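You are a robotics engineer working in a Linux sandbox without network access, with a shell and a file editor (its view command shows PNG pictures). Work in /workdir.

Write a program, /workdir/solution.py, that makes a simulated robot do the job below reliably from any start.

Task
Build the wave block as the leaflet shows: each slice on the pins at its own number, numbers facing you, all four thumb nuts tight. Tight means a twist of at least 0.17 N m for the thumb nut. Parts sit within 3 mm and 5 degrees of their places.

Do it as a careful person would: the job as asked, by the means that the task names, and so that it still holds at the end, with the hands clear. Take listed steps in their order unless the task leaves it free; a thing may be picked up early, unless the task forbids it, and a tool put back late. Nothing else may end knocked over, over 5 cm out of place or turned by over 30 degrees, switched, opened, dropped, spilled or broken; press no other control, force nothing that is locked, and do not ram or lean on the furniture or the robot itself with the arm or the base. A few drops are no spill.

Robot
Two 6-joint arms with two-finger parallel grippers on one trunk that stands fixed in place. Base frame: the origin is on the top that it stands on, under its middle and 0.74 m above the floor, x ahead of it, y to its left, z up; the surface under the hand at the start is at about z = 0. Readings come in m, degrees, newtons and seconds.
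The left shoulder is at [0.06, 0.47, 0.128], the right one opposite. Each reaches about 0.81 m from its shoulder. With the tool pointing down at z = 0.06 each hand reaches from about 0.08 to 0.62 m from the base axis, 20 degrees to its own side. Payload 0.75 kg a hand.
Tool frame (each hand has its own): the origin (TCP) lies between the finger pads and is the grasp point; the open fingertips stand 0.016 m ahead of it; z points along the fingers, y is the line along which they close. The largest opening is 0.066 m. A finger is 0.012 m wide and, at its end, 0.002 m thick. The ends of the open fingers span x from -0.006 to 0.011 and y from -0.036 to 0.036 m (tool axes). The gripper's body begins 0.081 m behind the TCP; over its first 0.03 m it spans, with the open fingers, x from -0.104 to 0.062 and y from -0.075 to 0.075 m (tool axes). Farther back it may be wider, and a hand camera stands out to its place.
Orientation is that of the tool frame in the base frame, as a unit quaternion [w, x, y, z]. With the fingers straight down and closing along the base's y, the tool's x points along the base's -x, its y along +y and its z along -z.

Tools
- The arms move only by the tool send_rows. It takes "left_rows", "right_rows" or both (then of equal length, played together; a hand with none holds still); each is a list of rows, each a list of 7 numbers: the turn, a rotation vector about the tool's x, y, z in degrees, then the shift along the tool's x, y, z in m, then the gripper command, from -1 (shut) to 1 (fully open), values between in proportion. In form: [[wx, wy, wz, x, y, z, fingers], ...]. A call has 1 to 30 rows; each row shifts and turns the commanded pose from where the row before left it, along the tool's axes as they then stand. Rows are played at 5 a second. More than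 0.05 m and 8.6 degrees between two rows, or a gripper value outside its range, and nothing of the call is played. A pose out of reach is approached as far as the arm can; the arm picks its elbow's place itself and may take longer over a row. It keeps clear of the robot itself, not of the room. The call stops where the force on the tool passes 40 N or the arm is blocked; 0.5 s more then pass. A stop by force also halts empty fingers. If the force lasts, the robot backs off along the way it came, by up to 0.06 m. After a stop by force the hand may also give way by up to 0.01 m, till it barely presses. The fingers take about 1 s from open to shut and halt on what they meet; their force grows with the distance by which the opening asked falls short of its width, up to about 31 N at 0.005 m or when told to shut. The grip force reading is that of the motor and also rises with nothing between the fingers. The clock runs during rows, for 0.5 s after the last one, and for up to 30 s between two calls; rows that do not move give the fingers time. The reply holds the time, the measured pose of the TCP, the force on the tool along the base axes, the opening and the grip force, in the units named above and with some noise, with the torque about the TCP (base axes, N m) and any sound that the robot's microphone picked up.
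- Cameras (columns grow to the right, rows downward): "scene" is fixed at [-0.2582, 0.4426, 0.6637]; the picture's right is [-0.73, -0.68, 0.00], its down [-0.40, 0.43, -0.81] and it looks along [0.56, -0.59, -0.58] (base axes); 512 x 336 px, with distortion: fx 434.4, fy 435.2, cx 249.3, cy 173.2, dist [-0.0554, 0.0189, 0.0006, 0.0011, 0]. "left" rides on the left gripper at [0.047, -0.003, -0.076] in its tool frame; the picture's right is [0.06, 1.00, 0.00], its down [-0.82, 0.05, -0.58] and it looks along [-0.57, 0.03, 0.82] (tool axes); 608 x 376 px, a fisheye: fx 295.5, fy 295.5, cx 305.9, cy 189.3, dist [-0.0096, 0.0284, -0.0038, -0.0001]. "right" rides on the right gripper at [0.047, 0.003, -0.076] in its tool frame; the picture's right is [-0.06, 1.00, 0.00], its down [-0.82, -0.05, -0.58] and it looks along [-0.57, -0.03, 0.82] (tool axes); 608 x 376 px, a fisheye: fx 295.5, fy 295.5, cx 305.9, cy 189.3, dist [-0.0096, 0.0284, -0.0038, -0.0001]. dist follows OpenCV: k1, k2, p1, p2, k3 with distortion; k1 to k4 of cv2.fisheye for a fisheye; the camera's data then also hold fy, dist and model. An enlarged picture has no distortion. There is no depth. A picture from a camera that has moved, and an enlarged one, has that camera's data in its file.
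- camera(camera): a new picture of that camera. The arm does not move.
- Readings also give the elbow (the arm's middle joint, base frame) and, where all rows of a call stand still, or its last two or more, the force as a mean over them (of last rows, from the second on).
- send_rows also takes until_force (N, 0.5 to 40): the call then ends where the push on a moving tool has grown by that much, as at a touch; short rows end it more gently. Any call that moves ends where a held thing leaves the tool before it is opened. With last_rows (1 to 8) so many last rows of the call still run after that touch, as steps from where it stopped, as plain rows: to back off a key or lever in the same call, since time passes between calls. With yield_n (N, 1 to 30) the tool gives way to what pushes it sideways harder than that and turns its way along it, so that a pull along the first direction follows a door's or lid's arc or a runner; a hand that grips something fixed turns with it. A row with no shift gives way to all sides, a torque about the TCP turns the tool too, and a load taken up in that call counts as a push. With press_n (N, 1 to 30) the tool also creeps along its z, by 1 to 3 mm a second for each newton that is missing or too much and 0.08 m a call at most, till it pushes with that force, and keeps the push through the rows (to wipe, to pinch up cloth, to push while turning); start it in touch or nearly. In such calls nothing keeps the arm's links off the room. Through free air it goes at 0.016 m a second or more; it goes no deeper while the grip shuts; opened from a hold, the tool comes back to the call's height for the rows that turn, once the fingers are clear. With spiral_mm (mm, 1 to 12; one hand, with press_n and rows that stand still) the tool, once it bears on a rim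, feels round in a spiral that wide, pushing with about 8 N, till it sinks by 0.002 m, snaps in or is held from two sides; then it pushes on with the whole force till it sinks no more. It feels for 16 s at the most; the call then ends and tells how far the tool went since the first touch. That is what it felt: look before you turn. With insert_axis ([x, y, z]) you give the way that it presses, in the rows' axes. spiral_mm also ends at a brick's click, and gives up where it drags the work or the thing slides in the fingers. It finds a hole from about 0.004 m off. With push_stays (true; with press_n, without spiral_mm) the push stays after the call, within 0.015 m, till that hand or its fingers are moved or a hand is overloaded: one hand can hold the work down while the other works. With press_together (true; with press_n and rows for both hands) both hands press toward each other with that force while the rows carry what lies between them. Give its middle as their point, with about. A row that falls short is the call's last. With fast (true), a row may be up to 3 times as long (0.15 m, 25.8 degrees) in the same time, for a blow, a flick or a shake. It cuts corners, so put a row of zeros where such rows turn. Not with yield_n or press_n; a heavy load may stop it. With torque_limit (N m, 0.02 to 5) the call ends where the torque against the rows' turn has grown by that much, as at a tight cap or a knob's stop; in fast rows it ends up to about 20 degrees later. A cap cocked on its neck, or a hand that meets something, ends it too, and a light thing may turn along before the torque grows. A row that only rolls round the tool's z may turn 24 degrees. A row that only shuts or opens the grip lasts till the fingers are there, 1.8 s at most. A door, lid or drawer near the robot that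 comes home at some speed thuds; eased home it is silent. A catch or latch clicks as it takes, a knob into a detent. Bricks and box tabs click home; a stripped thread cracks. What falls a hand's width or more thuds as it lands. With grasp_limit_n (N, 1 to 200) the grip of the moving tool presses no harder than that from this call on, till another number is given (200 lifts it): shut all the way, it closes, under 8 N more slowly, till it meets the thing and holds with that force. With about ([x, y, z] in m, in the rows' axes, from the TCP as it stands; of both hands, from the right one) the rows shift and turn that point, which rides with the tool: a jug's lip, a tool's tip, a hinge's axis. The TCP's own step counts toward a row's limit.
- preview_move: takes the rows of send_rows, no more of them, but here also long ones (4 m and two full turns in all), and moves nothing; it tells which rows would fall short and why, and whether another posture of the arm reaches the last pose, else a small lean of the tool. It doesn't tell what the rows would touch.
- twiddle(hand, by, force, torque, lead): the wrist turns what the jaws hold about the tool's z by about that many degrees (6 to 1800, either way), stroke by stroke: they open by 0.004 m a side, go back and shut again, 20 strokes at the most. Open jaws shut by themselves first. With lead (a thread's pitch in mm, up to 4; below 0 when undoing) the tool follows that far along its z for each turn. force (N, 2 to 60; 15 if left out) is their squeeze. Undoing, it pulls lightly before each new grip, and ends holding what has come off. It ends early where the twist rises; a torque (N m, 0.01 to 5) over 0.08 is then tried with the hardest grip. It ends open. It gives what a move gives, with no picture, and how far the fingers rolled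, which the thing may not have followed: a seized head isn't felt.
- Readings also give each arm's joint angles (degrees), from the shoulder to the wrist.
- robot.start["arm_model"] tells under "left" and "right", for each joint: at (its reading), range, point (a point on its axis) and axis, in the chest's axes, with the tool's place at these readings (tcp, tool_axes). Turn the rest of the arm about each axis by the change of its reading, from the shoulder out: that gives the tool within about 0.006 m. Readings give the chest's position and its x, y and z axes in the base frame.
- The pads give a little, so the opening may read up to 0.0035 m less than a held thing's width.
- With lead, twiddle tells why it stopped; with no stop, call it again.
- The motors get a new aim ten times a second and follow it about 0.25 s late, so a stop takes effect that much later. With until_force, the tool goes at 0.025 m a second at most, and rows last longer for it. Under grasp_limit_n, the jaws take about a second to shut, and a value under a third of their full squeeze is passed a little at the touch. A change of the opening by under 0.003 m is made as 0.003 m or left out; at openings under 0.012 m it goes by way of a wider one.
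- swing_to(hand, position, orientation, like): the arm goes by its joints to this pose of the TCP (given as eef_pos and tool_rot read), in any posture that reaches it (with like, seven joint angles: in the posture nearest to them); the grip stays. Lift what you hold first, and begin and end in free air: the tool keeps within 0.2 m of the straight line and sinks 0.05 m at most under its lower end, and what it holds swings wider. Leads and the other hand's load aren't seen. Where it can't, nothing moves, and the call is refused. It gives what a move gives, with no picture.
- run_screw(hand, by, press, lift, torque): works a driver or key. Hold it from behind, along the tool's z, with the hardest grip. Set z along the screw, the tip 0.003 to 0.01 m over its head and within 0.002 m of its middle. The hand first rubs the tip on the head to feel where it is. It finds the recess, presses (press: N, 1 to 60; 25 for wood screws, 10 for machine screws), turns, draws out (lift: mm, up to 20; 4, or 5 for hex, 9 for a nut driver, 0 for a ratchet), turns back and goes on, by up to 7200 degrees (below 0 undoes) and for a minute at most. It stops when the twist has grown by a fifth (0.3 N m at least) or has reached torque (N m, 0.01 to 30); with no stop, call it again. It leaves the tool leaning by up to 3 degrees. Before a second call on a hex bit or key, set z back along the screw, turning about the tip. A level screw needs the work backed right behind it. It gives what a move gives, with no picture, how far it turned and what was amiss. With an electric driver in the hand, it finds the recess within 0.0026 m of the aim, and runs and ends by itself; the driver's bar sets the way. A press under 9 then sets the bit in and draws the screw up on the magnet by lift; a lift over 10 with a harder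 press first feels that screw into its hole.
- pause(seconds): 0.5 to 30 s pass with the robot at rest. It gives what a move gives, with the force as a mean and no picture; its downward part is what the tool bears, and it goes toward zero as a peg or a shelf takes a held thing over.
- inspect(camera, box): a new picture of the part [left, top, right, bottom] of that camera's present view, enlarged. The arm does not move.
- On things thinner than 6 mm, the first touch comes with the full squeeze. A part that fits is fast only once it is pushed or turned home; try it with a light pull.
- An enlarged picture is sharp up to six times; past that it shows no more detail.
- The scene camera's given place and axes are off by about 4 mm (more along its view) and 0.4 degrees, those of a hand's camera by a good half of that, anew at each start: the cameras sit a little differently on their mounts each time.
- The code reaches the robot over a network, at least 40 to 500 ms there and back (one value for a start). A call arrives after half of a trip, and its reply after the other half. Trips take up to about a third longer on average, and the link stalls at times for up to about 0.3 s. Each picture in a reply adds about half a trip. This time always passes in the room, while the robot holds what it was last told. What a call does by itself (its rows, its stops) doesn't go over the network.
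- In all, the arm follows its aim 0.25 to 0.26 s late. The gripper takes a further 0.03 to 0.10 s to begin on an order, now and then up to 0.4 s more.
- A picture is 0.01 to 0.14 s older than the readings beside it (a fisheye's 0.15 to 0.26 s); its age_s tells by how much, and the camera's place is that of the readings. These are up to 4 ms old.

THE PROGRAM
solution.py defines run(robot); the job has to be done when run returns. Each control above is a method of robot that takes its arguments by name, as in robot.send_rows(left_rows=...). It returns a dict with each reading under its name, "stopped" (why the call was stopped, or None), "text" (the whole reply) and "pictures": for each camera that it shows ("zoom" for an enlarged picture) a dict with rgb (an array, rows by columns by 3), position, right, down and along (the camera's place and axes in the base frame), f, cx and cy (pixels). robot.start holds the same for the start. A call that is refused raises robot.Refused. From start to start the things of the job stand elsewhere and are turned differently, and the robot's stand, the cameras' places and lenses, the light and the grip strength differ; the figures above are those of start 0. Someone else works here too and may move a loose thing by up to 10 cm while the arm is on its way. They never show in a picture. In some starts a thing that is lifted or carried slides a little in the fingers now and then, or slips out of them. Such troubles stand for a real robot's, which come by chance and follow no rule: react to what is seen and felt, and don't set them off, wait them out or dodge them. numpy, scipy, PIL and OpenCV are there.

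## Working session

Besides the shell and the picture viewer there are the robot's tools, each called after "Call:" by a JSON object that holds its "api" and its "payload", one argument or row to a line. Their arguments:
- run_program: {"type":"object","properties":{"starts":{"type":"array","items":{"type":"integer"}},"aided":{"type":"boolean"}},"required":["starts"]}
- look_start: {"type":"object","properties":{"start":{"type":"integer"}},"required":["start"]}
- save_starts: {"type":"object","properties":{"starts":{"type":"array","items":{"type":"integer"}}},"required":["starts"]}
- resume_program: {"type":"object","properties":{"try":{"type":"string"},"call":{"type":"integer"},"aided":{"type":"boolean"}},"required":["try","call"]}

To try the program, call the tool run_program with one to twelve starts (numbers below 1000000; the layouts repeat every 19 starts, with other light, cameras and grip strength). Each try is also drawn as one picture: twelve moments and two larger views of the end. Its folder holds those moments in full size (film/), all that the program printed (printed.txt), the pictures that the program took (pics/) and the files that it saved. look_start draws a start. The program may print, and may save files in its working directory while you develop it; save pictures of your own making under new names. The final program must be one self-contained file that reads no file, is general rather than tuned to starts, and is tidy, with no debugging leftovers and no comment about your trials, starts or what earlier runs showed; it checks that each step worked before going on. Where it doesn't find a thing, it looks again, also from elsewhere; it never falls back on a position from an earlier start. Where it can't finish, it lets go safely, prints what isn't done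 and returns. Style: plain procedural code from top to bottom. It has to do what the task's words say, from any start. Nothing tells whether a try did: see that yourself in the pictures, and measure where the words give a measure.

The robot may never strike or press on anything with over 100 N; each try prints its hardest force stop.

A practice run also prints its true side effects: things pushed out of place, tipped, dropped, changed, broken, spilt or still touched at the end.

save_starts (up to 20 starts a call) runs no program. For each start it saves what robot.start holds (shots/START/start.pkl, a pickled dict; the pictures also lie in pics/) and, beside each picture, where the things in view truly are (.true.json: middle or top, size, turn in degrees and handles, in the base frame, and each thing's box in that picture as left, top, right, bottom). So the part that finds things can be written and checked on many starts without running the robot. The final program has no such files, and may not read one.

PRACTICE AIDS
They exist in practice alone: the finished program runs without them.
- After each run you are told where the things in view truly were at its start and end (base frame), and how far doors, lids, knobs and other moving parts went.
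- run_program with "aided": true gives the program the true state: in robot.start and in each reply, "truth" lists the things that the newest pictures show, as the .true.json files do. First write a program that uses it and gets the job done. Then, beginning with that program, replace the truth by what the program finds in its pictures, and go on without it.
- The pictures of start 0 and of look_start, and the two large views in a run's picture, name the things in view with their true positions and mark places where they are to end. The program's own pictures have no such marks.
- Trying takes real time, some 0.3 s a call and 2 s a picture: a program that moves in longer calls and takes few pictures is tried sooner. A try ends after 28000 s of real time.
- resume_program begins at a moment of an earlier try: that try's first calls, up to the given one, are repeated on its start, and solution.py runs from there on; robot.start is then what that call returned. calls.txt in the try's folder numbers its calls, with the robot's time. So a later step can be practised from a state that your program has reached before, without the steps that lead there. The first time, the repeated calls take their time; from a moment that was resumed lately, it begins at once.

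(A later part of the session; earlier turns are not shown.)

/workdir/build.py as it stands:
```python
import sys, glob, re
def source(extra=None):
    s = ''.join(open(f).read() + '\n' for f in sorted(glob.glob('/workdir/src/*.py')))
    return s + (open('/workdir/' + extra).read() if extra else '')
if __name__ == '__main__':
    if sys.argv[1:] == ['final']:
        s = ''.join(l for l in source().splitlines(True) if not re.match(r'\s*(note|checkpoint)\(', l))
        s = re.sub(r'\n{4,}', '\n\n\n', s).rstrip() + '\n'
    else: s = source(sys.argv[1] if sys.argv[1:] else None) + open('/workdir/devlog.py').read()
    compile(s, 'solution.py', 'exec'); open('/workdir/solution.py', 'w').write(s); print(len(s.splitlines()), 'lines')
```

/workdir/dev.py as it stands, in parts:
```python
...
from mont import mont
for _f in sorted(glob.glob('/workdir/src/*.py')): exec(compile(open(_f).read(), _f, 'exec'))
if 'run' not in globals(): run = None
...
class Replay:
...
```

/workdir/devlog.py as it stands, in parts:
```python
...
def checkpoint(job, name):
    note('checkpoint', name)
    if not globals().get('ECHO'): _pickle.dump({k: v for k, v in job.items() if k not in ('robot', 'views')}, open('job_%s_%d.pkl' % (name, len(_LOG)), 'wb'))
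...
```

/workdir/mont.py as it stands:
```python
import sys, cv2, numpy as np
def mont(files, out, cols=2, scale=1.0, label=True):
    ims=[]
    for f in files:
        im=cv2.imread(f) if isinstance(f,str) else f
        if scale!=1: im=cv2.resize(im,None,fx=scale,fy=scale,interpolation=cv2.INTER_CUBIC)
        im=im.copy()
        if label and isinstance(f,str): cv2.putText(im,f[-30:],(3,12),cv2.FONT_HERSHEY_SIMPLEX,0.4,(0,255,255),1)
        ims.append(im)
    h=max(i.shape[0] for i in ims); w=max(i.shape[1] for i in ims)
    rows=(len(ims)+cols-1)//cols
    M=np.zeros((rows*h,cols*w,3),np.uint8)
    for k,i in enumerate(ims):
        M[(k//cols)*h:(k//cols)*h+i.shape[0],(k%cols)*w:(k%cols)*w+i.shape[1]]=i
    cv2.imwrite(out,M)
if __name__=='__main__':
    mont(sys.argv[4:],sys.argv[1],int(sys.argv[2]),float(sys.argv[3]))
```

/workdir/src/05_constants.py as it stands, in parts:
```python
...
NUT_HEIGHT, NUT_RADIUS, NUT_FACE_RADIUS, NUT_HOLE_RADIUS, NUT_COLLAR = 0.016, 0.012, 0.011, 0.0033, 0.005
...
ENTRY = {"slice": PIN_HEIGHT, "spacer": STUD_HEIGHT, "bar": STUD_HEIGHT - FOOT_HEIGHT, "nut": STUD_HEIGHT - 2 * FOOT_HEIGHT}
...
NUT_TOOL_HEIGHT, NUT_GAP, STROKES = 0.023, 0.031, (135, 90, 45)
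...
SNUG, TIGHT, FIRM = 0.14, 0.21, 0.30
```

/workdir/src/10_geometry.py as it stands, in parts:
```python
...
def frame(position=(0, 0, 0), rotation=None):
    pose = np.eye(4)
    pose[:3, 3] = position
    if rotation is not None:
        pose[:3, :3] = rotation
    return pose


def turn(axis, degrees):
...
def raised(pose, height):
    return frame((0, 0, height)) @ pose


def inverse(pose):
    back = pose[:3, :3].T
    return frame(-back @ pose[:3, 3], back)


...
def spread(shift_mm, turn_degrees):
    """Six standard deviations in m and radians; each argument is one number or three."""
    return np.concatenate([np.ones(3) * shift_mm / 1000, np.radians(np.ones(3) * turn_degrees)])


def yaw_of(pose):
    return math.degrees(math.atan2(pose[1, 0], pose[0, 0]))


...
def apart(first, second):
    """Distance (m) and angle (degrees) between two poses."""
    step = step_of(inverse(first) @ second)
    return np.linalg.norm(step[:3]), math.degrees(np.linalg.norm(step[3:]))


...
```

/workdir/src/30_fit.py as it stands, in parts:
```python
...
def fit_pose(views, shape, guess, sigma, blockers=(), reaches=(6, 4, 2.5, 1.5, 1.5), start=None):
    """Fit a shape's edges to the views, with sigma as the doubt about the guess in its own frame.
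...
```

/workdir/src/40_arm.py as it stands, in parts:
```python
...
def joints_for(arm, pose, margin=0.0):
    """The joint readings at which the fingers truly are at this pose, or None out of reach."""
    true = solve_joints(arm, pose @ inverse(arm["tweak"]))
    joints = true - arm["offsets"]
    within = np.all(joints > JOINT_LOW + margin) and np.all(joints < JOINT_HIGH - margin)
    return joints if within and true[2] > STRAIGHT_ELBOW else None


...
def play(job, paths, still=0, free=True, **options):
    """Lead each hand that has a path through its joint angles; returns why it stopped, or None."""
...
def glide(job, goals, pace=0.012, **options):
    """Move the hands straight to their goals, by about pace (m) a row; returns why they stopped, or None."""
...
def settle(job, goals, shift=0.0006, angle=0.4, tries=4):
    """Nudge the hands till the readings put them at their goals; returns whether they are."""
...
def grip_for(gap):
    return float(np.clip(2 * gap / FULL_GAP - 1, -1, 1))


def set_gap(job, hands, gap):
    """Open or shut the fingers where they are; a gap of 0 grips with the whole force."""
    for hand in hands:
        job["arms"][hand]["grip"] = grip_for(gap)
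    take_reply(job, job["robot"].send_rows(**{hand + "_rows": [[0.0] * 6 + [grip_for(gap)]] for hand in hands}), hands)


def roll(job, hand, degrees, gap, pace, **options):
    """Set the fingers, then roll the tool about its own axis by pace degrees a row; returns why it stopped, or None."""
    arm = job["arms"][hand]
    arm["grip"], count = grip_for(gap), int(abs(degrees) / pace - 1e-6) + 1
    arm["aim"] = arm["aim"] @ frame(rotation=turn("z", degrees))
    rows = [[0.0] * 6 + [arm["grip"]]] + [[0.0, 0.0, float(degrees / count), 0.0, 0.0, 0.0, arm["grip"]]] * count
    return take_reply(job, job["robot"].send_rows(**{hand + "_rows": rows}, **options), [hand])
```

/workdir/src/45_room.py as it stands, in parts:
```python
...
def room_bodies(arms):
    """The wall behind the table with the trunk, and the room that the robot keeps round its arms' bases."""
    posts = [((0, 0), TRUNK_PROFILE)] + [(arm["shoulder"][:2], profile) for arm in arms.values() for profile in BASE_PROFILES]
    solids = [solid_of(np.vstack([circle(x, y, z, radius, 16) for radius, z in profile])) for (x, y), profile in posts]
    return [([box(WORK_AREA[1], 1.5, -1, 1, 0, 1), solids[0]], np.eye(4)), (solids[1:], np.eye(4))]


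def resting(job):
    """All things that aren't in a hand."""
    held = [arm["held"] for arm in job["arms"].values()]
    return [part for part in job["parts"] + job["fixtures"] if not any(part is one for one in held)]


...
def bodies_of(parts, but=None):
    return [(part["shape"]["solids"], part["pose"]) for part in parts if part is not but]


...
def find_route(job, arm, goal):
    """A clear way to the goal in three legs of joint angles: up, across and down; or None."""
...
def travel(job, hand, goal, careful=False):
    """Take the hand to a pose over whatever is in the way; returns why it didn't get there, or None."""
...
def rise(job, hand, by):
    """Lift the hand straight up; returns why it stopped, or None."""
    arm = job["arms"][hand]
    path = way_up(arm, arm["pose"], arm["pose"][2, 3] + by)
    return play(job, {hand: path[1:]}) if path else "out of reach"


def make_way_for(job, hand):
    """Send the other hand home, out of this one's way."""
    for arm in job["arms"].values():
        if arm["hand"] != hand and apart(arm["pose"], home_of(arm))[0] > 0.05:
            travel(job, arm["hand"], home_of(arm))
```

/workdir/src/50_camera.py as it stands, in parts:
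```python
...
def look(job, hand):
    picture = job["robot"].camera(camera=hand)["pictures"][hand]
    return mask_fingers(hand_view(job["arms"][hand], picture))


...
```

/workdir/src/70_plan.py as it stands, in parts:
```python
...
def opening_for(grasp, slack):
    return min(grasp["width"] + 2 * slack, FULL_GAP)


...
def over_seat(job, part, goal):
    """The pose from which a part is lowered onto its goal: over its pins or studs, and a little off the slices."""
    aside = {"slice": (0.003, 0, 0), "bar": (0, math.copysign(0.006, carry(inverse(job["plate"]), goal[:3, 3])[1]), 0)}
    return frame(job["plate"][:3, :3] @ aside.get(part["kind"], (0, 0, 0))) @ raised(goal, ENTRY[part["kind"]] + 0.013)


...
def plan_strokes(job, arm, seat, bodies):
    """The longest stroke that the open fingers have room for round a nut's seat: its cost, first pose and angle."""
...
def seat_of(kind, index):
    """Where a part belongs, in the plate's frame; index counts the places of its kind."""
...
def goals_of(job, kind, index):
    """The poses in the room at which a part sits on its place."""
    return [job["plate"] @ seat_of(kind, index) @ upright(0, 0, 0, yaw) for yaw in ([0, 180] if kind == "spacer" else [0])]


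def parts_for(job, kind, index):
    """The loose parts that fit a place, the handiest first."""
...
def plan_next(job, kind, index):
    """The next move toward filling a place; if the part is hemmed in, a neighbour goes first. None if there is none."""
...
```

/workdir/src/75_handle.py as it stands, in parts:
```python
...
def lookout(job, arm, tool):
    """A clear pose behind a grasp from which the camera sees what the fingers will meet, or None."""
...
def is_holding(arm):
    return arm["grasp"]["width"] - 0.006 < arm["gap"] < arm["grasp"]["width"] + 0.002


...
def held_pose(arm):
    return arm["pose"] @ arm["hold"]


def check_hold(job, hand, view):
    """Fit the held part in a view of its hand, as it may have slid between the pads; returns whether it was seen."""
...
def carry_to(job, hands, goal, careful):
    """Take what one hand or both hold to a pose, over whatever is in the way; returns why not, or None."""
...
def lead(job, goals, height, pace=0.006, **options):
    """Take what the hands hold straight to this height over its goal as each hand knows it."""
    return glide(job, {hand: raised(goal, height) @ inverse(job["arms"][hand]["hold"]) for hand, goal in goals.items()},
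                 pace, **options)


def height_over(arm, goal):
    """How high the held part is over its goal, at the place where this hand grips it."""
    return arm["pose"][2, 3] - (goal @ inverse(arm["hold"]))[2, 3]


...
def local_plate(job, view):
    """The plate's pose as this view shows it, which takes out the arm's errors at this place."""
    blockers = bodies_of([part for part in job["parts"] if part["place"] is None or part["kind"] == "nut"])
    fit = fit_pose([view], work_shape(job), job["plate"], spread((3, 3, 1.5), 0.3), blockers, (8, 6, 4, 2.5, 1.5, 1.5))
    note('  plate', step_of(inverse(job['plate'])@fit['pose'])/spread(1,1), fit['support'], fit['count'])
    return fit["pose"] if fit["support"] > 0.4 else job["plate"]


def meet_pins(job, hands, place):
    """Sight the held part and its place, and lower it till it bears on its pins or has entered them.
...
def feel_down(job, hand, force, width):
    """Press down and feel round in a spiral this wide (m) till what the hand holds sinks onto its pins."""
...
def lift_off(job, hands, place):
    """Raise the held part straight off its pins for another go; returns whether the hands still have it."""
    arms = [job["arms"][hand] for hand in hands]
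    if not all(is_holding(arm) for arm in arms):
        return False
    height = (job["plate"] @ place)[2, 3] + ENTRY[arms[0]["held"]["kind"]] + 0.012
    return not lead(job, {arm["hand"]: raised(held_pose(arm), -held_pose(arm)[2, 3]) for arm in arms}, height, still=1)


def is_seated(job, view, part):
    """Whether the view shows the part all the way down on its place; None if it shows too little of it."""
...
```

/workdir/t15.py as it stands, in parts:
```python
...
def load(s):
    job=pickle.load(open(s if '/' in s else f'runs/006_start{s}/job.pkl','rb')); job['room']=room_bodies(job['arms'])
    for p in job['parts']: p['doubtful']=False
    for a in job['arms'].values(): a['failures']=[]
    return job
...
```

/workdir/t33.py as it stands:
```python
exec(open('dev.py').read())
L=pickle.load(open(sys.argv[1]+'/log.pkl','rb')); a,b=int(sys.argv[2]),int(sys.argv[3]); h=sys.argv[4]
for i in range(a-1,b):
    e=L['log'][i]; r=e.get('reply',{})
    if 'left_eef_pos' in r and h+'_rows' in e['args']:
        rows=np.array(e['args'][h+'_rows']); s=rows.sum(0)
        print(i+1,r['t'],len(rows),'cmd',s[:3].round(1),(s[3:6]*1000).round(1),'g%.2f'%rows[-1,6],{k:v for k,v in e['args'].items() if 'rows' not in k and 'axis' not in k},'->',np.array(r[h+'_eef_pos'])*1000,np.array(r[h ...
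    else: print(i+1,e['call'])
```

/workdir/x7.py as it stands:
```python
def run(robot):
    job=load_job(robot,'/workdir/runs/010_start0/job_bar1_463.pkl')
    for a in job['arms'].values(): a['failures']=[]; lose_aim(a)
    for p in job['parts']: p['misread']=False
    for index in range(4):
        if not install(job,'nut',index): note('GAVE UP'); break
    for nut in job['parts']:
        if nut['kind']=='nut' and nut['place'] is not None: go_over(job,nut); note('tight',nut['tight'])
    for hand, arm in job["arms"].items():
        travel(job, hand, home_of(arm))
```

```bash
cd /workdir; cat > src/80_nuts.py <<'E'


# ---------------------------------------------------------------- the thumb nuts

def start_thread(job, hand, place, stroke, feel):
    """Set the held nut on its stud and give it a first turn; returns its seat's middle if a pull shows that it holds."""
    arm, goals = job["arms"][hand], meet_pins(job, [hand], place)
    if not goals:
        return None
    if feel or height_over(arm, goals[hand]) > ENTRY["nut"] + 0.0002:
        feel_down(job, hand, 6, 0.003)
        lead(job, {hand: held_pose(arm)}, -0.001, 0.003, free=False)
    before = held_pose(arm)
    if height_over(arm, goals[hand]) > ENTRY["nut"] + 0.003 or roll(job, hand, stroke, 0.0, 12) or not is_holding(arm):
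        return None
    after = held_pose(arm)
    lead(job, {hand: after}, 0.007, 0.004, free=False)
    risen = held_pose(arm)[2, 3] - after[2, 3]
    note('  pulled', risen*1000, (after[:3,3]-before[:3,3])*1000, (after[:3,3]-goals[hand][:3,3])*1000, arm['force'], arm['gap'])
    if risen > 0.002 and check_hold(job, hand, look(job, hand)):
        risen = height_over(arm, goals[hand]) - ENTRY["nut"] + 0.002
    return np.append((before + after)[:2, 3] / 2, goals[hand][2, 3]) if risen <= 0.002 and is_holding(arm) else None


def find_on_stud(job, hand, nut, place):
    """Look whether a nut that has left the fingers sits on its stud; returns its seat's middle if so."""
    job["arms"][hand]["held"] = None
    set_gap(job, [hand], NUT_GAP)
    rise(job, hand, 0.03)
    view = look(job, hand)
    goal = local_plate(job, view) @ place
    fit = fit_pose([view], nut["shape"], raised(goal, 0.005), spread((1, 1, 3), 1), bodies_of(resting(job), nut))
    shift = fit["pose"][:3, 3] - goal[:3, 3]
    note('  on stud', shift*1000, fit['support'], fit['count'])
    return goal[:3, 3] if fit["support"] > 0.55 and np.linalg.norm(shift[:2]) < 0.002 else None


def wind_back(job, hand, tool):
    """Open the fingers and bring them back to the start of the stroke, centred on the nut; returns whether they are."""
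    arm = job["arms"][hand]
    joints = joints_for(arm, tool, -5.0)
    roll(job, hand, joints[5] - arm["joints"][5], NUT_GAP, 24)
    if apart(arm["pose"], tool)[0] > 0.003 or not arm["aim known"]:
        settle(job, {hand: tool}, 0.0015, 1.0, 3)
        play(job, {hand: [joints, joints]})
    elif apart(arm["pose"], tool)[0] > 0.0016:
        play(job, {hand: [joints, joints]})
    note('  back', (arm['pose'][:3,3]-tool[:3,3])*1000, arm['joints'][5]-joints[5])
    return apart(arm["pose"], tool)[0] < 0.005


def try_twist(job, hand):
    """Grip the nut and turn it on in small steps till it is firm or the pads slip; returns the twist that it bore."""
    arm, twists, borne = job["arms"][hand], [0.0, 0.0], 0.0
    for _ in range(13):
        if roll(job, hand, 4, 0.0, 4) or not is_holding(arm):
            break
        twists.append(arm["torque"][2])
        borne = max(borne, min(twists[-3:]), FIRM * (min(twists[-2:]) > FIRM))
        note('   twist', arm['joints'][5], arm['torque'], arm['force'], arm['gap']*1000, arm['pose'][:3,3]*1000)
        if borne >= FIRM or borne > TIGHT and twists[-1] < borne - 0.08:
            break
    return borne


def tighten(job, nut, snug):
    """Turn a nut on its thread, stroke by stroke, till it is tight, and take the hand off it."""
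    hand, tool, stroke = nut["turning"]
    arm, misses, nut["tight"] = job["arms"][hand], 0, False
    for _ in range(3600 // stroke):
        if not wind_back(job, hand, tool):
            misses += 1
        elif snug:
            twist = try_twist(job, hand)
            nut["tight"], snug = twist > TIGHT, twist > SNUG
        else:
            snug = bool(roll(job, hand, stroke, 0.0, 12, torque_limit=SNUG))
            note('  stroke', arm['joints'][5], arm['gap']*1000, (arm['pose'][:3,3]-tool[:3,3])*1000, arm['torque'][2])
        misses += arm["gap"] < 2 * NUT_RADIUS - 0.006
        if nut["tight"] or misses >= 3:
            break
    roll(job, hand, -2, NUT_GAP, 24)
    rise(job, hand, 0.06)
    nut["doubtful"] = not is_seated(job, look(job, hand), nut)
    checkpoint(job, 'tightened')


def screw_on(job, hand, place):
    """Put the held nut on its stud and tighten it; returns whether it has taken its thread."""
    arm = job["arms"][hand]
    nut, middle = arm["held"], None
    _, tool, stroke = plan_strokes(job, arm, job["plate"] @ place, bodies_of(resting(job)))
    if not stroke:
        return False
    place = frame(place[:3, 3], turn("z", yaw_of(inverse(job["plate"]) @ tool @ arm["hold"])))
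    note('nut', hand, 'stroke', stroke, joints_for(arm, tool))
    for attempt in range(3):
        if carry_to(job, [hand], over_seat(job, nut, job["plate"] @ place), True):
            return False
        middle = start_thread(job, hand, place, stroke, attempt > 0)
        if middle is not None or not lift_off(job, [hand], place):
            break
    if middle is None and not is_holding(arm):
        middle = find_on_stud(job, hand, nut, place)
    if middle is None:
        return False
    arm["held"] = None
    nut.update(pose=job["plate"] @ place, place=place, turning=(hand, frame(middle + [0, 0, NUT_TOOL_HEIGHT], tool[:3, :3]), stroke))
    checkpoint(job, 'threaded')
    tighten(job, nut, False)
    return True


def go_over(job, nut):
    """Come back to a nut that is on its stud and try it once more, as its neighbours may have eased it."""
    hand, tool, stroke = nut["turning"]
    arm, middle = job["arms"][hand], tool @ frame(rotation=turn("z", stroke / 2))
    make_way_for(job, hand)
    arm["grip"] = grip_for(NUT_GAP + 0.004)
    if travel(job, hand, raised(middle, NUT_HEIGHT + 0.004), careful=True):
        return
    settle(job, {hand: raised(middle, NUT_HEIGHT + 0.004)}, 0.0015, 1.0, 3)
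    if not glide(job, {hand: middle}, 0.006, still=1):
        tighten(job, nut, True)
E
python3 - <<'E'
def sub(f,a,b,n=1):
    s=open('/workdir/src/'+f).read(); assert s.count(a)>=1,(f,a); assert n==0 or s.count(a)==n,(f,a,s.count(a)); open('/workdir/src/'+f,'w').write(s.replace(a,b))
sub('75_handle.py','''    return not lead(job, {arm["hand"]: raised(held_pose(arm), -held_pose(arm)[2, 3]) for arm in arms}, height, still=1)
''','''    stop = lead(job, {arm["hand"]: raised(held_pose(arm), -held_pose(arm)[2, 3]) for arm in arms}, height, still=1)
    return not stop and all(is_holding(arm) and held_pose(arm)[2, 3] > height - 0.007 for arm in arms)
''')
E
cat > sub.py <<'E'
def sub(f,a,b,n=1):
    s=open('/workdir/src/'+f).read(); assert s.count(a)>=1,(f,a); assert n==0 or s.count(a)==n,(f,a,s.count(a)); open('/workdir/src/'+f,'w').write(s.replace(a,b))
E
cat > t40.py <<'E'
exec(open('dev.py').read())
ECHO=False
def note(*a): pass
for f in sys.argv[1:]:
    job=pickle.load(open(f,'rb')); job['room']=room_bodies(job['arms']); print('==',f)
    for a in job['arms'].values(): a['failures']=[]; a['held']=None
    cnt={}
    for p in job['parts']:
        p['doubtful']=False
        if p['kind']!='nut':
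            i=(p['number']-1) if p['number'] else cnt.setdefault(p['kind'],-1)+1; cnt[p['kind']]=i
            p['place']=seat_of(p['kind'],i); p['pose']=job['plate']@p['place']
    for i in range(4):
        if not parts_for(job,'nut',i): continue
        t=time.time()
        for it in range(4):
            pl=plan_next(job,'nut',i)
            if pl is None: print('NO PLAN',[p['pose'][:2,3] for p in parts_for(job,'nut',i)]); break
            p=pl['part']; h,g=list(pl['grasps'].items())[0]; a=job['arms'][h]; tool=p['pose']@g['pose']
            a['gap']=opening_for(g,pl['slack']); a['grip']=grip_for(a['gap']+0.02); lo=lookout(job,a,tool); a['grip']=grip_for(a['gap'])
            r=None
            if lo is not None: a['pose']=lo; r=find_route(job,a,tool)
            print('  nut',i,p['pose'][:2,3],pl['way'],h,'lean',g['lean'],'lookout',lo is not None and (lo-tool)[:3,3]*1000,'route',r and [len(x) for x in r],joints_for(a,tool).round(0),round(time.time()-t,1))
            if pl['way']=='seat': break
            p['pose']=pl['goal']
        p=pl['part'] if pl else parts_for(job,'nut',i)[0]; p['pose']=goals_of(job,'nut',i)[0]; p['place']=seat_of('nut',i)
E
python3 t40.py runs/006_start{0,1,8,17}/job.pkl runs/010_start{2,18}/job_survey*.pkl
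```

```text
== runs/006_start0/job.pkl
  nut 0 [0.09 0.01] table left lean 40 lookout [19.51 33.26 45.96] route [0, 1, 6] [-74.  19. 119. -65.  31. -79.] 0.8
  nut 0 [0.2  0.14] seat left lean 0 lookout [-0.  0. 40.] route [0, 1, 2] [-67.  13. 116.   4.  52.   4.] 0.9
  nut 1 [ 0.18 -0.46] table right lean 40 lookout [ 18.62   5.03 112.98] route [0, 2, 7] [ 12.   6. 141.  -3.  73.  -2.] 2.0
  nut 1 [ 0.26 -0.4 ] seat right lean 0 lookout [ 0.  0. 40.] route [0, 1, 2] [ 20. -11. 146.  -0.  45.   4.] 2.1
  nut 2 [0.34 0.  ] seat right lean 0 lookout [ 0. -0. 40.] route [0, 1, 2] [60. 46. 58. -0. 76. -1.] 0.1
  nut 3 [ 0.13 -0.34] table right lean -25 lookout [10.93  6.43 67.19] route [3, 1, 5] [  50.   -5.  144.    8.   64. -166.] 0.9
  nut 3 [ 0.34 -0.08] seat right lean 0 lookout [-0. -0. 40.] route [0, 1, 2] [55. 32. 83. -0. 64. -5.] 1.0
== runs/006_start1/job.pkl
  nut 0 [0.1  0.03] table right lean 25 lookout [12.27  3.22 37.19] route [0, 1, 2] [76. 45. 63. 21. 86. 58.] 1.0
  nut 0 [0.14 0.02] seat left lean 0 lookout [ 0. -0. 40.] route [0, 1, 2] [-80.  28.  90.  -0.  62. -48.] 1.2
  nut 1 [ 0.18 -0.46] table right lean 25 lookout [ 12.68  -0.02 107.19] route [0, 1, 8] [  1.  -6. 147.  -0.  66.   2.] 1.4
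  nut 1 [0.14 0.02] seat right lean 0 lookout [-0.  0. 40.] route [0, 1, 2] [81. 35. 78. -1. 68. 37.] 1.6
  nut 2 [0.19 0.15] seat left lean 0 lookout [ 0.  0. 40.] route [0, 1, 2] [-69.  11. 118.   0.  51.  -6.] 0.1
  nut 3 [ 0.06 -0.33] table right lean 25 lookout [ 3.28 12.25 37.19] route [4, 1, 5] [ 84.  -4. 143.   3.  66.   7.] 0.7
  nut 3 [ 0.16 -0.02] seat right lean 0 lookout [-0.  0. 40.] route [0, 1, 2] [77. 29. 89. -1. 63. 33.] 0.9
== runs/006_start8/job.pkl
  nut 0 [0.18 0.13] seat left lean 0 lookout [ 0.    0.01 40.  ] route [0, 1, 2] [-71.  12. 116.   3.  51.   3.] 0.1
  nut 1 [ 0.18 -0.47] table right lean 40 lookout [ 19.29   0.06 102.98] route [3, 3, 6] [  2.   6. 141.  -2.  71.   3.] 2.1
  nut 1 [ 0.36 -0.12] seat right lean 0 lookout [ 0. -0. 40.] route [0, 1, 2] [50. 29. 89. -2. 60. 37.] 2.2
  nut 2 [0.18 0.05] seat left lean 0 lookout [-0.01 -0.   40.  ] route [0, 1, 2] [-75.  26.  95.   3.  59. -14.] 0.1
  nut 3 [ 0.17 -0.4 ] table right lean 25 lookout [ 10.96   6.36 107.19] route [0, 2, 6] [ 31.  -5. 145.  -2.  63.   3.] 1.4
  nut 3 [ 0.14 -0.02] seat right lean 0 lookout [-0. -0. 40.] route [0, 1, 2] [81. 28. 90. -2. 59. 53.] 1.5
== runs/006_start17/job.pkl
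  nut 0 [0.2  0.06] seat left lean 0 lookout [-0. -0. 40.] route [0, 1, 2] [-70.  24.  97.  -3.  58.   2.] 0.1
  nut 1 [ 0.16 -0.32] seat right lean 0 lookout [ 0. -0. 90.] route [0, 1, 3] [ 56. -17. 151.   1.  45. 149.] 0.1
  nut 2 [0.23 0.13] seat left lean 0 lookout [-0. -0. 40.] route [0, 1, 2] [-62.  16. 110.  -3.  53.  -4.] 0.1
  nut 3 [ 0.05 -0.27] seat right lean 0 lookout [ 0.01 -0.   40.  ] route [0, 1, 2] [ 93. -13. 148.   1.  44.   6.] 0.1
== runs/010_start2/job_survey_56.pkl
  nut 0 [ 0.12 -0.01] table right lean 25 lookout [ 9.04  8.89 37.19] route [0, 1, 2] [77. 45. 64. 12. 93. 33.] 1.0
  nut 0 [0.14 0.06] seat right lean 0 lookout [ 0.01 -0.   40.  ] route [0, 1, 2] [82. 42. 64. -1. 74. 24.] 1.2
  nut 1 [ 0.21 -0.41] table right lean 25 lookout [12.68  0.01 37.19] route [0, 1, 3] [ 13.  -1. 141.   5.  65.  12.] 0.6
  nut 1 [ 0.14 -0.36] table right lean 25 lookout [ 6.35 10.97 67.19] route [3, 1, 5] [ 56.  -4. 144.  -3.  65.  -0.] 1.5
  nut 1 [ 0.14 -0.02] seat right lean 0 lookout [ 0.  0. 40.] route [0, 1, 2] [80. 28. 90. -1. 62. 53.] 1.7
  nut 2 [0.14 0.06] seat right lean 0 lookout [-0.  0. 40.] route [0, 1, 2] [82. 43. 63. -1. 74. 24.] 0.1
  nut 3 [ 0.12 -0.12] seat right lean 0 lookout [-0.  0. 40.] route [0, 1, 2] [ 80.  12. 116.  -1.  52.  -7.] 0.1
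== runs/010_start18/job_survey_56.pkl
  nut 0 [0.11 0.03] table right lean 25 lookout [12.27  3.18 37.19] route [0, 1, 2] [75. 45. 64. 23. 84. 51.] 1.0
  nut 0 [0.14 0.02] seat left lean 0 lookout [ 0.  0. 40.] route [0, 1, 2] [-81.  28.  91.   4.  61. -50.] 1.2
  nut 1 [ 0.19 -0.34] seat right lean 0 lookout [ 0. -0. 90.] route [1, 1, 5] [ 45. -17. 152.   1.  45. 145.] 0.1
  nut 2 [0.25 0.09] seat left lean 0 lookout [-0. -0. 40.] route [0, 1, 2] [-65.  23.  98.   4.  57.  -3.] 0.1
  nut 3 [ 0.1  -0.32] seat right lean 0 lookout [-0.01 -0.01 70.  ] route [1, 1, 4] [ 74. -24. 157.   1.  47.  -6.] 0.1
```

```bash
cd /workdir; sed -i "s|^    for p in job\['parts'\]: p\['misread'\]=False|&\n    job['room']=room_bodies(job['arms'])|" x7.py; cat x7.py; python3 build.py x7.py
```

```text
def run(robot):
    job=load_job(robot,'/workdir/runs/010_start0/job_bar1_463.pkl')
    for a in job['arms'].values(): a['failures']=[]; lose_aim(a)
    for p in job['parts']: p['misread']=False
    job['room']=room_bodies(job['arms'])
    for index in range(4):
        if not install(job,'nut',index): note('GAVE UP'); break
    for nut in job['parts']:
        if nut['kind']=='nut' and nut['place'] is not None: go_over(job,nut); note('tight',nut['tight'])
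    for hand, arm in job["arms"].items():
        travel(job, hand, home_of(arm))
2242 lines
```

Call:
{"api": "resume_program", "payload": {
  "try": "010_start0",
  "call": 463
}}

```text
start 0: the program ran to its end; ended at 1799 s after 532 calls; force stops 0; side effects: none; picture: runs/018_start0/film.png
truly, at the start (base frame, m): contour slice middle [0.249, -0.432, 0.036], turned -83.0 degrees; contour slice middle [0.174, 0.072, 0.039], turned -68.0 degrees; contour slice middle [0.448, -0.496, 0.039], turned -101.0 degrees; contour slice middle [0.372, 0.139, 0.038], turned -89.0 degrees; contour slice middle [0.355, -0.42, 0.035], turned -177.0 degrees; contour slice middle [0.287, 0.071, 0.031], turned 53.0 degrees; contour slice middle [0.451, 0.197, 0.028], turned 111.0 degrees; contour slice middle [0.476, -0.426, 0.029], turned -53.0 degrees; contour slice middle [0.277, 0.174, 0.033], turned -96.0 degrees; contour slice middle [0.275, -0.478, 0.038], turned -93.0 degrees; contour slice middle [0.417, 0.103, 0.043], turned -89.0 degrees; contour slice middle [0.272, -0.385, 0.046], turned -93.0 degrees; spacer block middle [0.403, -0.056, 0.008], turned -176.0 degrees; clamp bar middle [0.315, -0.178, 0.008], turned -84.0 degrees; spacer block middle [0.409, -0.319, 0.008], turned -6.0 degrees; clamp bar middle [0.366, -0.149, 0.008], turned -89.0 degrees
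truly, at the end (base frame, m): contour slice middle [0.225, -0.04, 0.05], turned -90.0 degrees; contour slice middle [0.225, -0.059, 0.053], turned -90.0 degrees; contour slice middle [0.225, -0.079, 0.053], turned -90.0 degrees; contour slice middle [0.225, -0.097, 0.052], turned -90.0 degrees; contour slice middle [0.225, -0.116, 0.049], turned -90.0 degrees; contour slice middle [0.225, -0.135, 0.045], turned -90.0 degrees; contour slice middle [0.225, -0.154, 0.042], turned -90.0 degrees; contour slice middle [0.225, -0.173, 0.043], turned -90.0 degrees; contour slice middle [0.225, -0.192, 0.047], turned -90.0 degrees; contour slice middle [0.225, -0.211, 0.052], turned -90.0 degrees; contour slice middle [0.225, -0.23, 0.057], turned -90.0 degrees; contour slice middle [0.225, -0.249, 0.06], turned -90.0 degrees; spacer block middle [0.224, 0.006, 0.021], turned 90.0 degrees; clamp bar middle [0.194, -0.146, 0.037], turned -90.0 degrees; spacer block middle [0.224, -0.295, 0.022], turned 90.0 degrees; clamp bar middle [0.256, -0.145, 0.036], turned -90.0 degrees
calls 532 real 755 cpu 51
```

```bash
cd /workdir; grep -v "settle\|  back\|  stroke\|refit" runs/018_start0/notes.txt | cut -c1-170 | head -150
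```

```text
[0] plan a nut [0.09 0.01] cost 9.10 table [0.34 0.  ] [('left', 40, 24)]
[8] gripped a nut left 21.40 24.00 [-0.37  0.05 -1.48  0.15  0.23 -0.08]
[10]   hold [-0.35 -0.57  0.41 -0.73  0.1   0.  ] 0.84 55 [0 0 0]
[12] put a nut [ 0.51 -1.07  1.63] [-0.2  0.7  4. ]
[13] plan a nut [0.21 0.14] cost 0.45 seat [0.19 0.  ] [('left', 0, 24)]
[21] gripped a nut left 21.80 24.00 [-1.37 -0.21 -2.22  0.08 -0.21 -0.12]
[21] nut left stroke 135 [-74.76  30.27  78.23   3.45  72.35 -79.17]
[25]   hold [ 0.22 -1.81  0.25 -0.77  0.37 -0.01] 0.81 59 [0 0 0]
[25]   plate [ 1.1   1.1  -1.09  0.17  0.07 -0.05] 0.59 386
[26]   off [ -0.02   0.43 -15.07   0.04  -0.03  -0.09]
[27]   off [ -0.3    0.04 -11.64  -0.08  -0.14   0.12]
[28]   enter [-0.4 -0.1 -2.4 15.7]
[30]   pulled 1.70 [-0.42 -0.39 -1.62] [-1.25 -0.38  6.57] [ -0.3   0.7 -19.8] 0.02
[30] checkpoint threaded
[70] stopped: stopped in row 6 (left hand): the torque grew by the amount asked; the commanded pose is now the measured one
[76]    twist -76.92 [-0.1   0.1   0.35] [ 0.8  0.6 -0.5] 21.60 [193.86   1.99  65.25]
[77]    twist -73.06 [0.34 0.12 0.43] [ 0.8 -4.9  2.4] 21.60 [193.85   2.02  65.24]
[80]   plate [0.18 0.28 1.1  0.11 0.01 0.09] 0.63 523
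[80]   seated a nut [-0.58 -0.26  1.34 -0.27  0.06 -0.04] 0.67 81
[80] checkpoint tightened
[80] checkpoint nut0
[80] plan a nut [ 0.18 -0.46] cost 14.76 table [ 0.26 -0.4 ] [('right', 40, 24)]
[88] gripped a nut right 22.60 24.00 [-0.18 -0.97 -0.68 -0.27 -0.09  0.17]
[90]   hold [ 0.26 -0.14 -0.38 -0.24  0.47  0.  ] 0.78 57 [0 0 0]
[92] put a nut [ 0.19 -0.36 -0.54] [3.5 1.7 8. ]
[93] plan a nut [ 0.26 -0.4 ] cost 1.23 seat [ 0.25 -0.3 ] [('right', 0, 24)]
[99] gripped a nut right 21.40 24.00 [-0.85 -0.09  0.75 -0.14 -0.   -0.09]
[99] nut right stroke 45 [ 42.3   -8.86 132.91  -0.55  55.08 -94.25]
[103]   hold [ 1.65  0.48 -0.83  0.04  0.3   0.01] 0.72 58 [0 0 0]
[103]   plate [ 0.18 -0.75 -0.32 -0.1   0.02 -0.02] 0.66 134
[104]   off [ -0.1   -0.37 -15.65  -0.01   0.21  -0.11]
[105]   off [  0.1    0.56 -11.25   0.09   0.17  -0.11]
[106]   enter [-3.36 -3.8  -1.4  12.5 ]
[108]   pulled 2.11 [-0.06  0.74 -0.76] [-0.68  0.78  4.48] [  3.9   3.1 -21.7] 0.02
[109]   hold [ 0.33  0.05 -0.67 -0.13 -0.68 -0.01] 0.76 58 [0 0 0]
[109] checkpoint threaded
[208] stopped: stopped in row 4 (right hand): the torque grew by the amount asked; the commanded pose is now the measured one
[211]    twist -91.94 [-0.12  0.2   0.21] [-0.1 -0.1  2. ] 22.90 [ 252.11 -297.     66.02]
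[212]    twist -87.65 [0.01 0.03 0.14] [-0.8 -1.6  3.6] 22.70 [ 252.49 -297.34   66.03]
[213]    twist -83.23 [-0.06 -0.1  -0.02] [-1.6 -3.5  6.1] 22.20 [ 252.66 -297.87   66.03]
[214]    twist -79.23 [0.06 0.02 0.02] [-1.6 -3.7  7.1] 21.80 [ 252.84 -298.5    65.93]
[215]    twist -75.67 [-0.05 -0.12  0.11] [-1.7 -4.1  3.7] 21.40 [ 252.83 -298.86   65.93]
[216]    twist -72.11 [-0.2   0.1   0.18] [-0.6 -2.8  0.3] 21.30 [ 252.53 -298.2    65.93]
[217]    twist -68.25 [-0.24  0.11  0.29] [ 0.9 -1.6  0.9] 21.30 [ 252.34 -297.77   65.82]
[218]    twist -64.86 [-0.11  0.06  0.33] [-1.9 -3.1  2.5] 21.30 [ 252.24 -297.61   65.82]
[219]    twist -60.60 [-0.23  0.13  0.36] [ 0.7 -0.4  3. ] 21.40 [ 252.15 -297.36   65.82]
[222]   plate [ 0.3  -0.42  2.63  0.11  0.16 -0.01] 0.60 886
[222]   seated a nut [ 0.52  0.06  0.59  0.27  0.19 -0.01] 0.66 80
[222] checkpoint tightened
[222] checkpoint nut1
[222] plan a nut [ 0.34 -0.  ] cost 0.34 seat [0.25 0.  ] [('right', 0, 24)]
[231] gripped a nut right 21.30 24.00 [ 0.46  0.45 -0.03 -0.09  0.13 -0.11]
[231] nut right stroke 135 [ 67.95  35.33  68.64  -0.45  75.26 -74.56]
[235]   hold [ 0.16 -0.13  0.1  -0.76  0.2  -0.  ] 0.66 55 [0 0 0]
[235]   plate [-0.34 -0.7  -0.21 -0.03  0.08  0.03] 0.60 217
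[236]   off [  0.12   1.26 -14.36  -0.08   0.04  -0.02]
[237]   off [ -0.04   0.7  -11.08  -0.33   0.01  -0.01]
[238]   enter [-2.34 -0.9  -0.5  10.2 ]
[240]   pulled 0.21 [ 0.29  0.79 -0.51] [0.45 0.71 5.75] [ -1.7  -2.9 -23. ] 0.02
[240] checkpoint threaded
[276] stopped: stopped in row 4 (right hand): the torque grew by the amount asked; the commanded pose is now the measured one
[279]    twist -72.13 [ 0.03 -0.08  0.18] [-2.6 -3.4  0.9] 22.70 [254.19   2.83  65.65]
[280]    twist -67.74 [ 0.13 -0.07 -0.05] [-2.4 -5.6 -0.3] 22.40 [254.16   2.69  65.65]
[281]    twist -63.91 [ 0.09 -0.07  0.03] [-2.  -5.5  0.2] 21.80 [254.73   2.24  65.76]
[282]    twist -60.11 [ 0.06 -0.03  0.09] [-2.2 -7.2  0.1] 21.40 [254.91   2.    65.76]
[283]    twist -56.60 [ 0.   -0.03  0.23] [-1.1 -7.3  0.2] 21.30 [254.8    2.14  65.86]
[284]    twist -52.75 [ 0.04 -0.06  0.27] [-1.7 -6.4 -0.3] 21.30 [254.69   2.4   65.86]
[285]    twist -48.91 [ 0.08 -0.06  0.24] [-1.8 -6.1 -0.5] 21.30 [254.49   2.46  65.87]
[286]    twist -44.88 [ 0.1  -0.06  0.32] [-2.7 -7.2 -0.2] 21.30 [254.39   2.61  65.86]
[287]    twist -40.92 [ 0.1  -0.05  0.38] [-1.9 -6.6 -0.5] 21.40 [254.39   2.67  65.86]
[290]   plate [-1.21 -0.9   0.62  0.11 -0.17 -0.16] 0.34 141
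[290]   seated a nut [ 1.13 -0.39 -1.07  0.01  0.39  0.03] 0.27 82
[290] checkpoint tightened
[290] checkpoint nut2
[290] plan a nut [ 0.14 -0.34] cost 10.47 table [ 0.34 -0.08] [('right', -25, 24)]
[298] gripped a nut right 22.70 24.00 [ 0.52  0.19 -0.7   0.06  0.04 -0.23]
[299] stopped: stopped in row 9 (right hand): the held thing left the tool; the commanded pose is now the measured one
[299] FAILED a nut [(0.0, [0.175, -0.29, 0.154])]
[299] checkpoint failed
[302] LOST a nut [ 0.17 -0.29  0.13] [0] 0
[312]   again a nut 0.19 4 [-1.55 -1.84 -0.33]
[312] search_again [ 0.17 -0.29] 4 [('a nut', [0.02, -0.165], 0.65)]
[312] checkpoint again
[312] plan a nut [ 0.02 -0.16] cost 1.22 seat [ 0.19 -0.3 ] [('right', 0, 24)]
[314] NOT PICKED a nut True
[314] no route right [ 0.03 -0.16  0.06] [ 0.02 -0.16  0.21]
[314] no route right [ 0.03 -0.16  0.06] [ 0.05 -0.15  0.2 ]
[314] no route right [ 0.03 -0.16  0.06] [-0.03 -0.18  0.2 ]
[314] no route right [ 0.03 -0.16  0.06] [ 0.01 -0.09  0.19]
[314] no route right [ 0.03 -0.16  0.06] [ 0.02 -0.13  0.2 ]
[318]   again a nut 0.49 2 [-1.21  2.86  0.76]
[318] search_again [ 0.02 -0.16] 2 []
[318] checkpoint again
[318] missing {'nut': 1} []
[327] search_again [ 0.42 -0.44] 4 []
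[327] checkpoint again
[335] search_again [ 0.42 -0.22] 4 [('a nut', [0.223, 0.046], 0.76)]
[335] checkpoint again
[335] plan a nut [0.22 0.05] cost 4.68 seat [ 0.19 -0.3 ] [('right', 0, 24)]
[338] NOT PICKED a nut True
[345]   again a nut 0.19 3 [-1.08  1.81 -0.11]
[345] search_again [0.22 0.05] 3 [('a nut', [0.023, -0.157], 0.75)]
[345] checkpoint again
[345] plan a nut [ 0.02 -0.16] cost 1.23 seat [ 0.19 -0.3 ] [('right', 0, 24)]
[348] NOT PICKED a nut True
[350] no route right [ 0.02 -0.16  0.2 ] [ 0.01 -0.09  0.19]
[350] no route right [ 0.02 -0.16  0.2 ] [ 0.02 -0.12  0.2 ]
[354]   again a nut 0.32 3 [-0.4  -0.58 -0.19]
[354] search_again [ 0.02 -0.16] 3 [('a nut', [0.311, 0.034], 0.86)]
[354] checkpoint again
[354] plan a nut [0.31 0.03] cost 1.80 seat [ 0.19 -0.3 ] [('right', 0, 24)]
[357] NOT PICKED a nut True
[364]   again a nut 0.01 3 [0.08 0.01 0.32]
[364] search_again [0.31 0.03] 3 [('a nut', [0.024, -0.156], 0.69)]
[364] checkpoint again
[364] plan a nut [ 0.02 -0.16] cost 1.48 seat [ 0.19 -0.3 ] [('right', 0, 24)]
[367] NOT PICKED a nut True
[369] no route right [ 0.02 -0.16  0.21] [ 0.02 -0.09  0.19]
[369] no route right [ 0.02 -0.16  0.21] [ 0.02 -0.12  0.2 ]
[373]   again a nut 0.27 3 [-0.31 -0.65  0.94]
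[373] search_again [ 0.02 -0.16] 3 []
[373] checkpoint again
[373] missing {'nut': 1} []
[382] search_again [ 0.42 -0.44] 4 []
[382] checkpoint again
[390] search_again [ 0.42 -0.22] 4 [('a nut', [0.147, 0.056], 0.73)]
[390] checkpoint again
[390] plan a nut [0.15 0.06] cost 1.29 seat [ 0.19 -0.3 ] [('right', 0, 24)]
[392] NOT PICKED a nut True
[393] no route left [0.32 0.47 0.27] [0.15 0.06 0.21]
[393] no route left [0.32 0.47 0.27] [0.11 0.04 0.2 ]
[401]   again a nut 0.03 4 [ 0.4  -0.31  0.19]
[401] search_again [0.15 0.06] 4 [('a nut', [0.287, -0.008], 0.7)]
[401] checkpoint again
[401] plan a nut [ 0.29 -0.01] cost 3.41 seat [ 0.19 -0.3 ] [('right', 0, 24)]
[405] NOT PICKED a nut True
[412]   again a nut 0.10 3 [-2.95 -0.19  0.  ]
[412] search_again [ 0.29 -0.01] 3 []
[412] checkpoint again
[412] missing {'nut': 1} []
[421] search_again [ 0.42 -0.44] 4 []
[421] checkpoint again
[429] search_again [ 0.42 -0.22] 4 [('a nut', [0.146, 0.054], 0.82)]
[429] checkpoint again
[429] plan a nut [0.15 0.05] cost 1.37 seat [ 0.19 -0.3 ] [('right', 0, 24)]
[431] NOT PICKED a nut True
[432] no route left [0.31 0.47 0.27] [0.15 0.05 0.21]
[432] no route left [0.31 0.47 0.27] [0.11 0.04 0.2 ]
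[440]   again a nut 0.02 4 [ 0.35 -0.28  0.16]
[440] search_again [0.15 0.05] 4 [('a nut', [0.023, -0.155], 0.7)]
```

View /workdir/runs/018_start0/film.png

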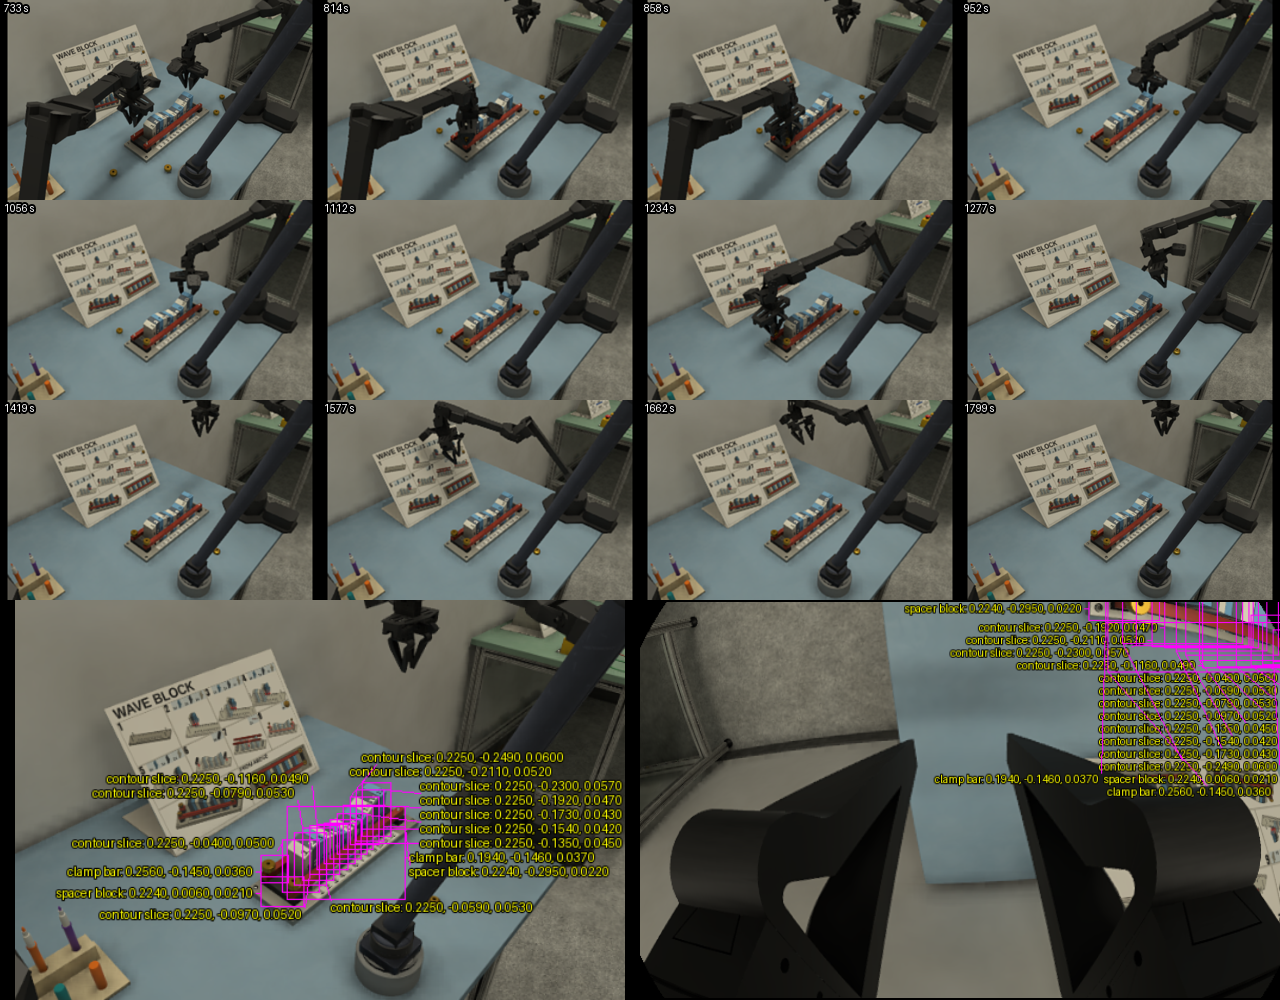

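```bash
cd /workdir; python3 t33.py runs/018_start0 294 316 right | cut -c1-220; cat > t41.py <<'E'
exec(open('dev.py').read())
R=Replay(sys.argv[1]); fs=[R.log[int(i)-1]['file'] for i in sys.argv[4:]]; mont(fs,'v/m.png',int(sys.argv[2]),float(sys.argv[3]))
E
python3 t41.py runs/018_start0 2 1 296 301 314 348; tail -45 runs/018_start0/notes.txt | grep -v settle | cut -c1-160
```

```text
294 1268.5 2 cmd [ 0.3  0.8 -0.3] [ 2.  -0.3 -5.4] g0.15 {} -> [ 136.7 -338.2  134.7] [ 0.5  1.  -4.4] [ 0.15 -0.08  0.  ] 38.2 0.0 
295 1270.3 6 cmd [-0.3 -1.7  0.4] [ 45.1   1.9 109.7] g0.15 {} -> [ 138.  -336.5   23.6] [1.3 0.  3.1] [-0.13  0.08  0.05] 38.2 0.1 
296 camera
297 1271.7 2 cmd [-0.1 -0.   0.8] [0.1 1.2 1.4] g0.15 {} -> [ 137.8 -337.    22.4] [ 0.4 -0.4  4.1] [-0.06  0.12 -0.03] 38.2 0.0 
298 1273.2 1 cmd [0. 0. 0.] [0. 0. 0.] g-1.00 {} -> [ 136.6 -338.    21.2] [1.6 1.8 7.2] [-0.03  0.08  0.04] 22.7 31.0 
299 1276.0 24 cmd [-0.   0.5 -1.4] [ 274.6 -126.5 -144.8] g-1.00 {} -> [ 176.  -287.1  152.3] [-1.4 -1.6 -1.5] [ 0.08 -0.14 -0.05] 0.0 22.1 stopped in row 9 (right hand):
300 1276.9 1 cmd [0. 0. 0.] [0. 0. 0.] g-1.00 {} -> [ 176.  -287.1  152.3] [-1.5 -0.8 -0.4] [ 0.12 -0.1  -0.01] 0.0 22.5 
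301 camera
302 camera
303 1278.7 1 cmd [0. 0. 0.] [0. 0. 0.] g0.15 {} -> [ 176.1 -287.1  152.4] [-1.4 -1.4 -1.2] [ 0.13 -0.08 -0.04] 38.1 0.1 
304 1285.3 30 cmd [  9.3  -3.  203.5] [ -2.3   7.2 -45.9] g1.00 {} -> [ 175.  -287.3  197.8] [3.6 3.7 2. ] [-0.09  0.11  0.01] 65.9 0.2 
305 1286.9 5 cmd [-2.  -1.5 27.2] [ 1.1 -0.6 -6.4] g1.00 {} -> [ 174.7 -288.6  205.5] [4.4 3.9 3.2] [-0.11  0.13  0.03] 65.9 0.0 
306 camera
307 1290.3 13 cmd [ 18.8  14.9 -78.5] [-51.8  45.9  -2.4] g1.00 {} -> [ 214.2 -230.6  194.9] [-3.3 -6.1 -3.2] [ 0.18 -0.08 -0.07] 65.9 0.0 
308 camera
309 1292.6 7 cmd [  0.1 -40.   -0.4] [148.5   1.8  27.7] g1.00 {} -> [ 136.7 -345.7  190.1] [3.3 2.1 4.2] [-0.16  0.1   0.01] 65.9 0.1 
310 camera
311 1296.0 13 cmd [ -5.6  14.2 -80.7] [-53.6 -42.1  -7.7] g1.00 {} -> [ 174.3 -288.6  207.6] [-3.  -4.5 -4.1] [ 0.16 -0.12  0.03] 65.9 0.0 
312 camera
313 1301.8 13 cmd [-0.2 -5.1 -8.6] [-201.    -4.   140.8] g0.76 {} -> [  25.5 -161.    62.1] [-0.2  1.3  2.1] [-0.13  0.    0.01] 57.9 0.1 
314 camera
315 1309.0 14 cmd [  6.3 -13.9  49.3] [  51.1   33.2 -144.7] g1.00 {} -> [  28.2 -231.6  193.4] [0.1 6.8 1.7] [0.15 0.06 0.02] 65.9 0.0 
316 camera
[492]   back [ 0.28 -1.47 -1.22] -0.14
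[493]    twist -72.06 [ 0.24 -0.06  0.33] [-0.6 -4.2 -0.2] 22.60 [255.08   2.33  65.15]
[494]    twist -67.68 [0.17 0.   0.29] [-0.6 -4.7 -0.2] 22.70 [255.45   1.98  65.25]
[495]    twist -63.24 [ 0.08 -0.1   0.18] [-0.8 -4.8  2. ] 22.20 [255.82   1.05  65.17]
[496]    twist -59.24 [ 0.11 -0.05  0.13] [-1.4 -6.5  1.3] 21.80 [256.1    0.21  65.38]
[497]    twist -55.59 [0.09 0.04 0.2 ] [-1.1 -6.6  6.4] 21.30 [256.18  -0.63  64.89]
[498]    twist -51.62 [0.12 0.03 0.23] [ -1.  -10.    4.9] 21.00 [256.37  -1.07  65.  ]
[499]    twist -48.08 [ 0.1  -0.12  0.34] [ -2.5 -13.2   1.3] 20.80 [256.26  -1.92  65.1 ]
[500]    twist -44.22 [ 0.14 -0.13  0.42] [ -3.5 -13.8   1. ] 21.00 [256.65  -2.66  65.21]
[503]   plate [-0.88 -0.6   2.98  0.19  0.28 -0.12] 0.65 145
[503]   seated a nut [-0.61  0.18  1.54  0.9   0.01  0.19] 0.65 80
[503] checkpoint tightened
[503] tight True
[509]   back [-0.85  0.89  0.15] -0.25
[510]    twist -91.59 [-0.03  0.1   0.3 ] [-0.6 -0.9  2.5] 22.70 [ 251.02 -295.9    65.73]
[511]    twist -87.37 [0.05 0.   0.27] [-1.6 -0.7 -0.6] 22.90 [ 251.1  -295.85   65.72]
[512]    twist -83.11 [-0.08  0.12  0.22] [-0.2 -0.9  3.3] 22.90 [ 251.09 -295.69   65.72]
[513]    twist -78.92 [0.03 0.03 0.15] [-0.5 -1.   0. ] 22.70 [ 251.17 -295.63   65.72]
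[514]    twist -74.64 [ 0.07 -0.06  0.09] [-1.3 -0.7  0.5] 22.60 [ 251.37 -295.58   65.72]
[517]   plate [ 0.26 -0.6   1.55  0.35 -0.25 -0.18] 0.62 399
[517]   seated a nut [ 0.07 -0.31 -0.54 -0.35  0.2  -0.18] 0.74 81
[517] checkpoint tightened
[517] tight True
[524]   back [-0.12 -0.26 -0.84] 1.08
[525]    twist -76.26 [-0.15 -0.13  0.29] [-1.1  4.9  2.1] 21.30 [193.61   2.22  64.27]
[526]    twist -72.99 [0.16 0.14 0.48] [ 0.4 -3.2  7.1] 21.40 [193.5    2.35  64.16]
[527]    twist -69.06 [-0.08  0.03  0.44] [-0.1 -1.1  8.3] 21.80 [193.3    2.38  64.04]
[530]   plate [ 0.44  0.74  1.85  0.21 -0.02 -0.04] 0.62 429
[530]   seated a nut [-0.66  0.08  0.8   0.44 -0.07 -0.07] 0.71 80
[530] checkpoint tightened
[530] tight True
```

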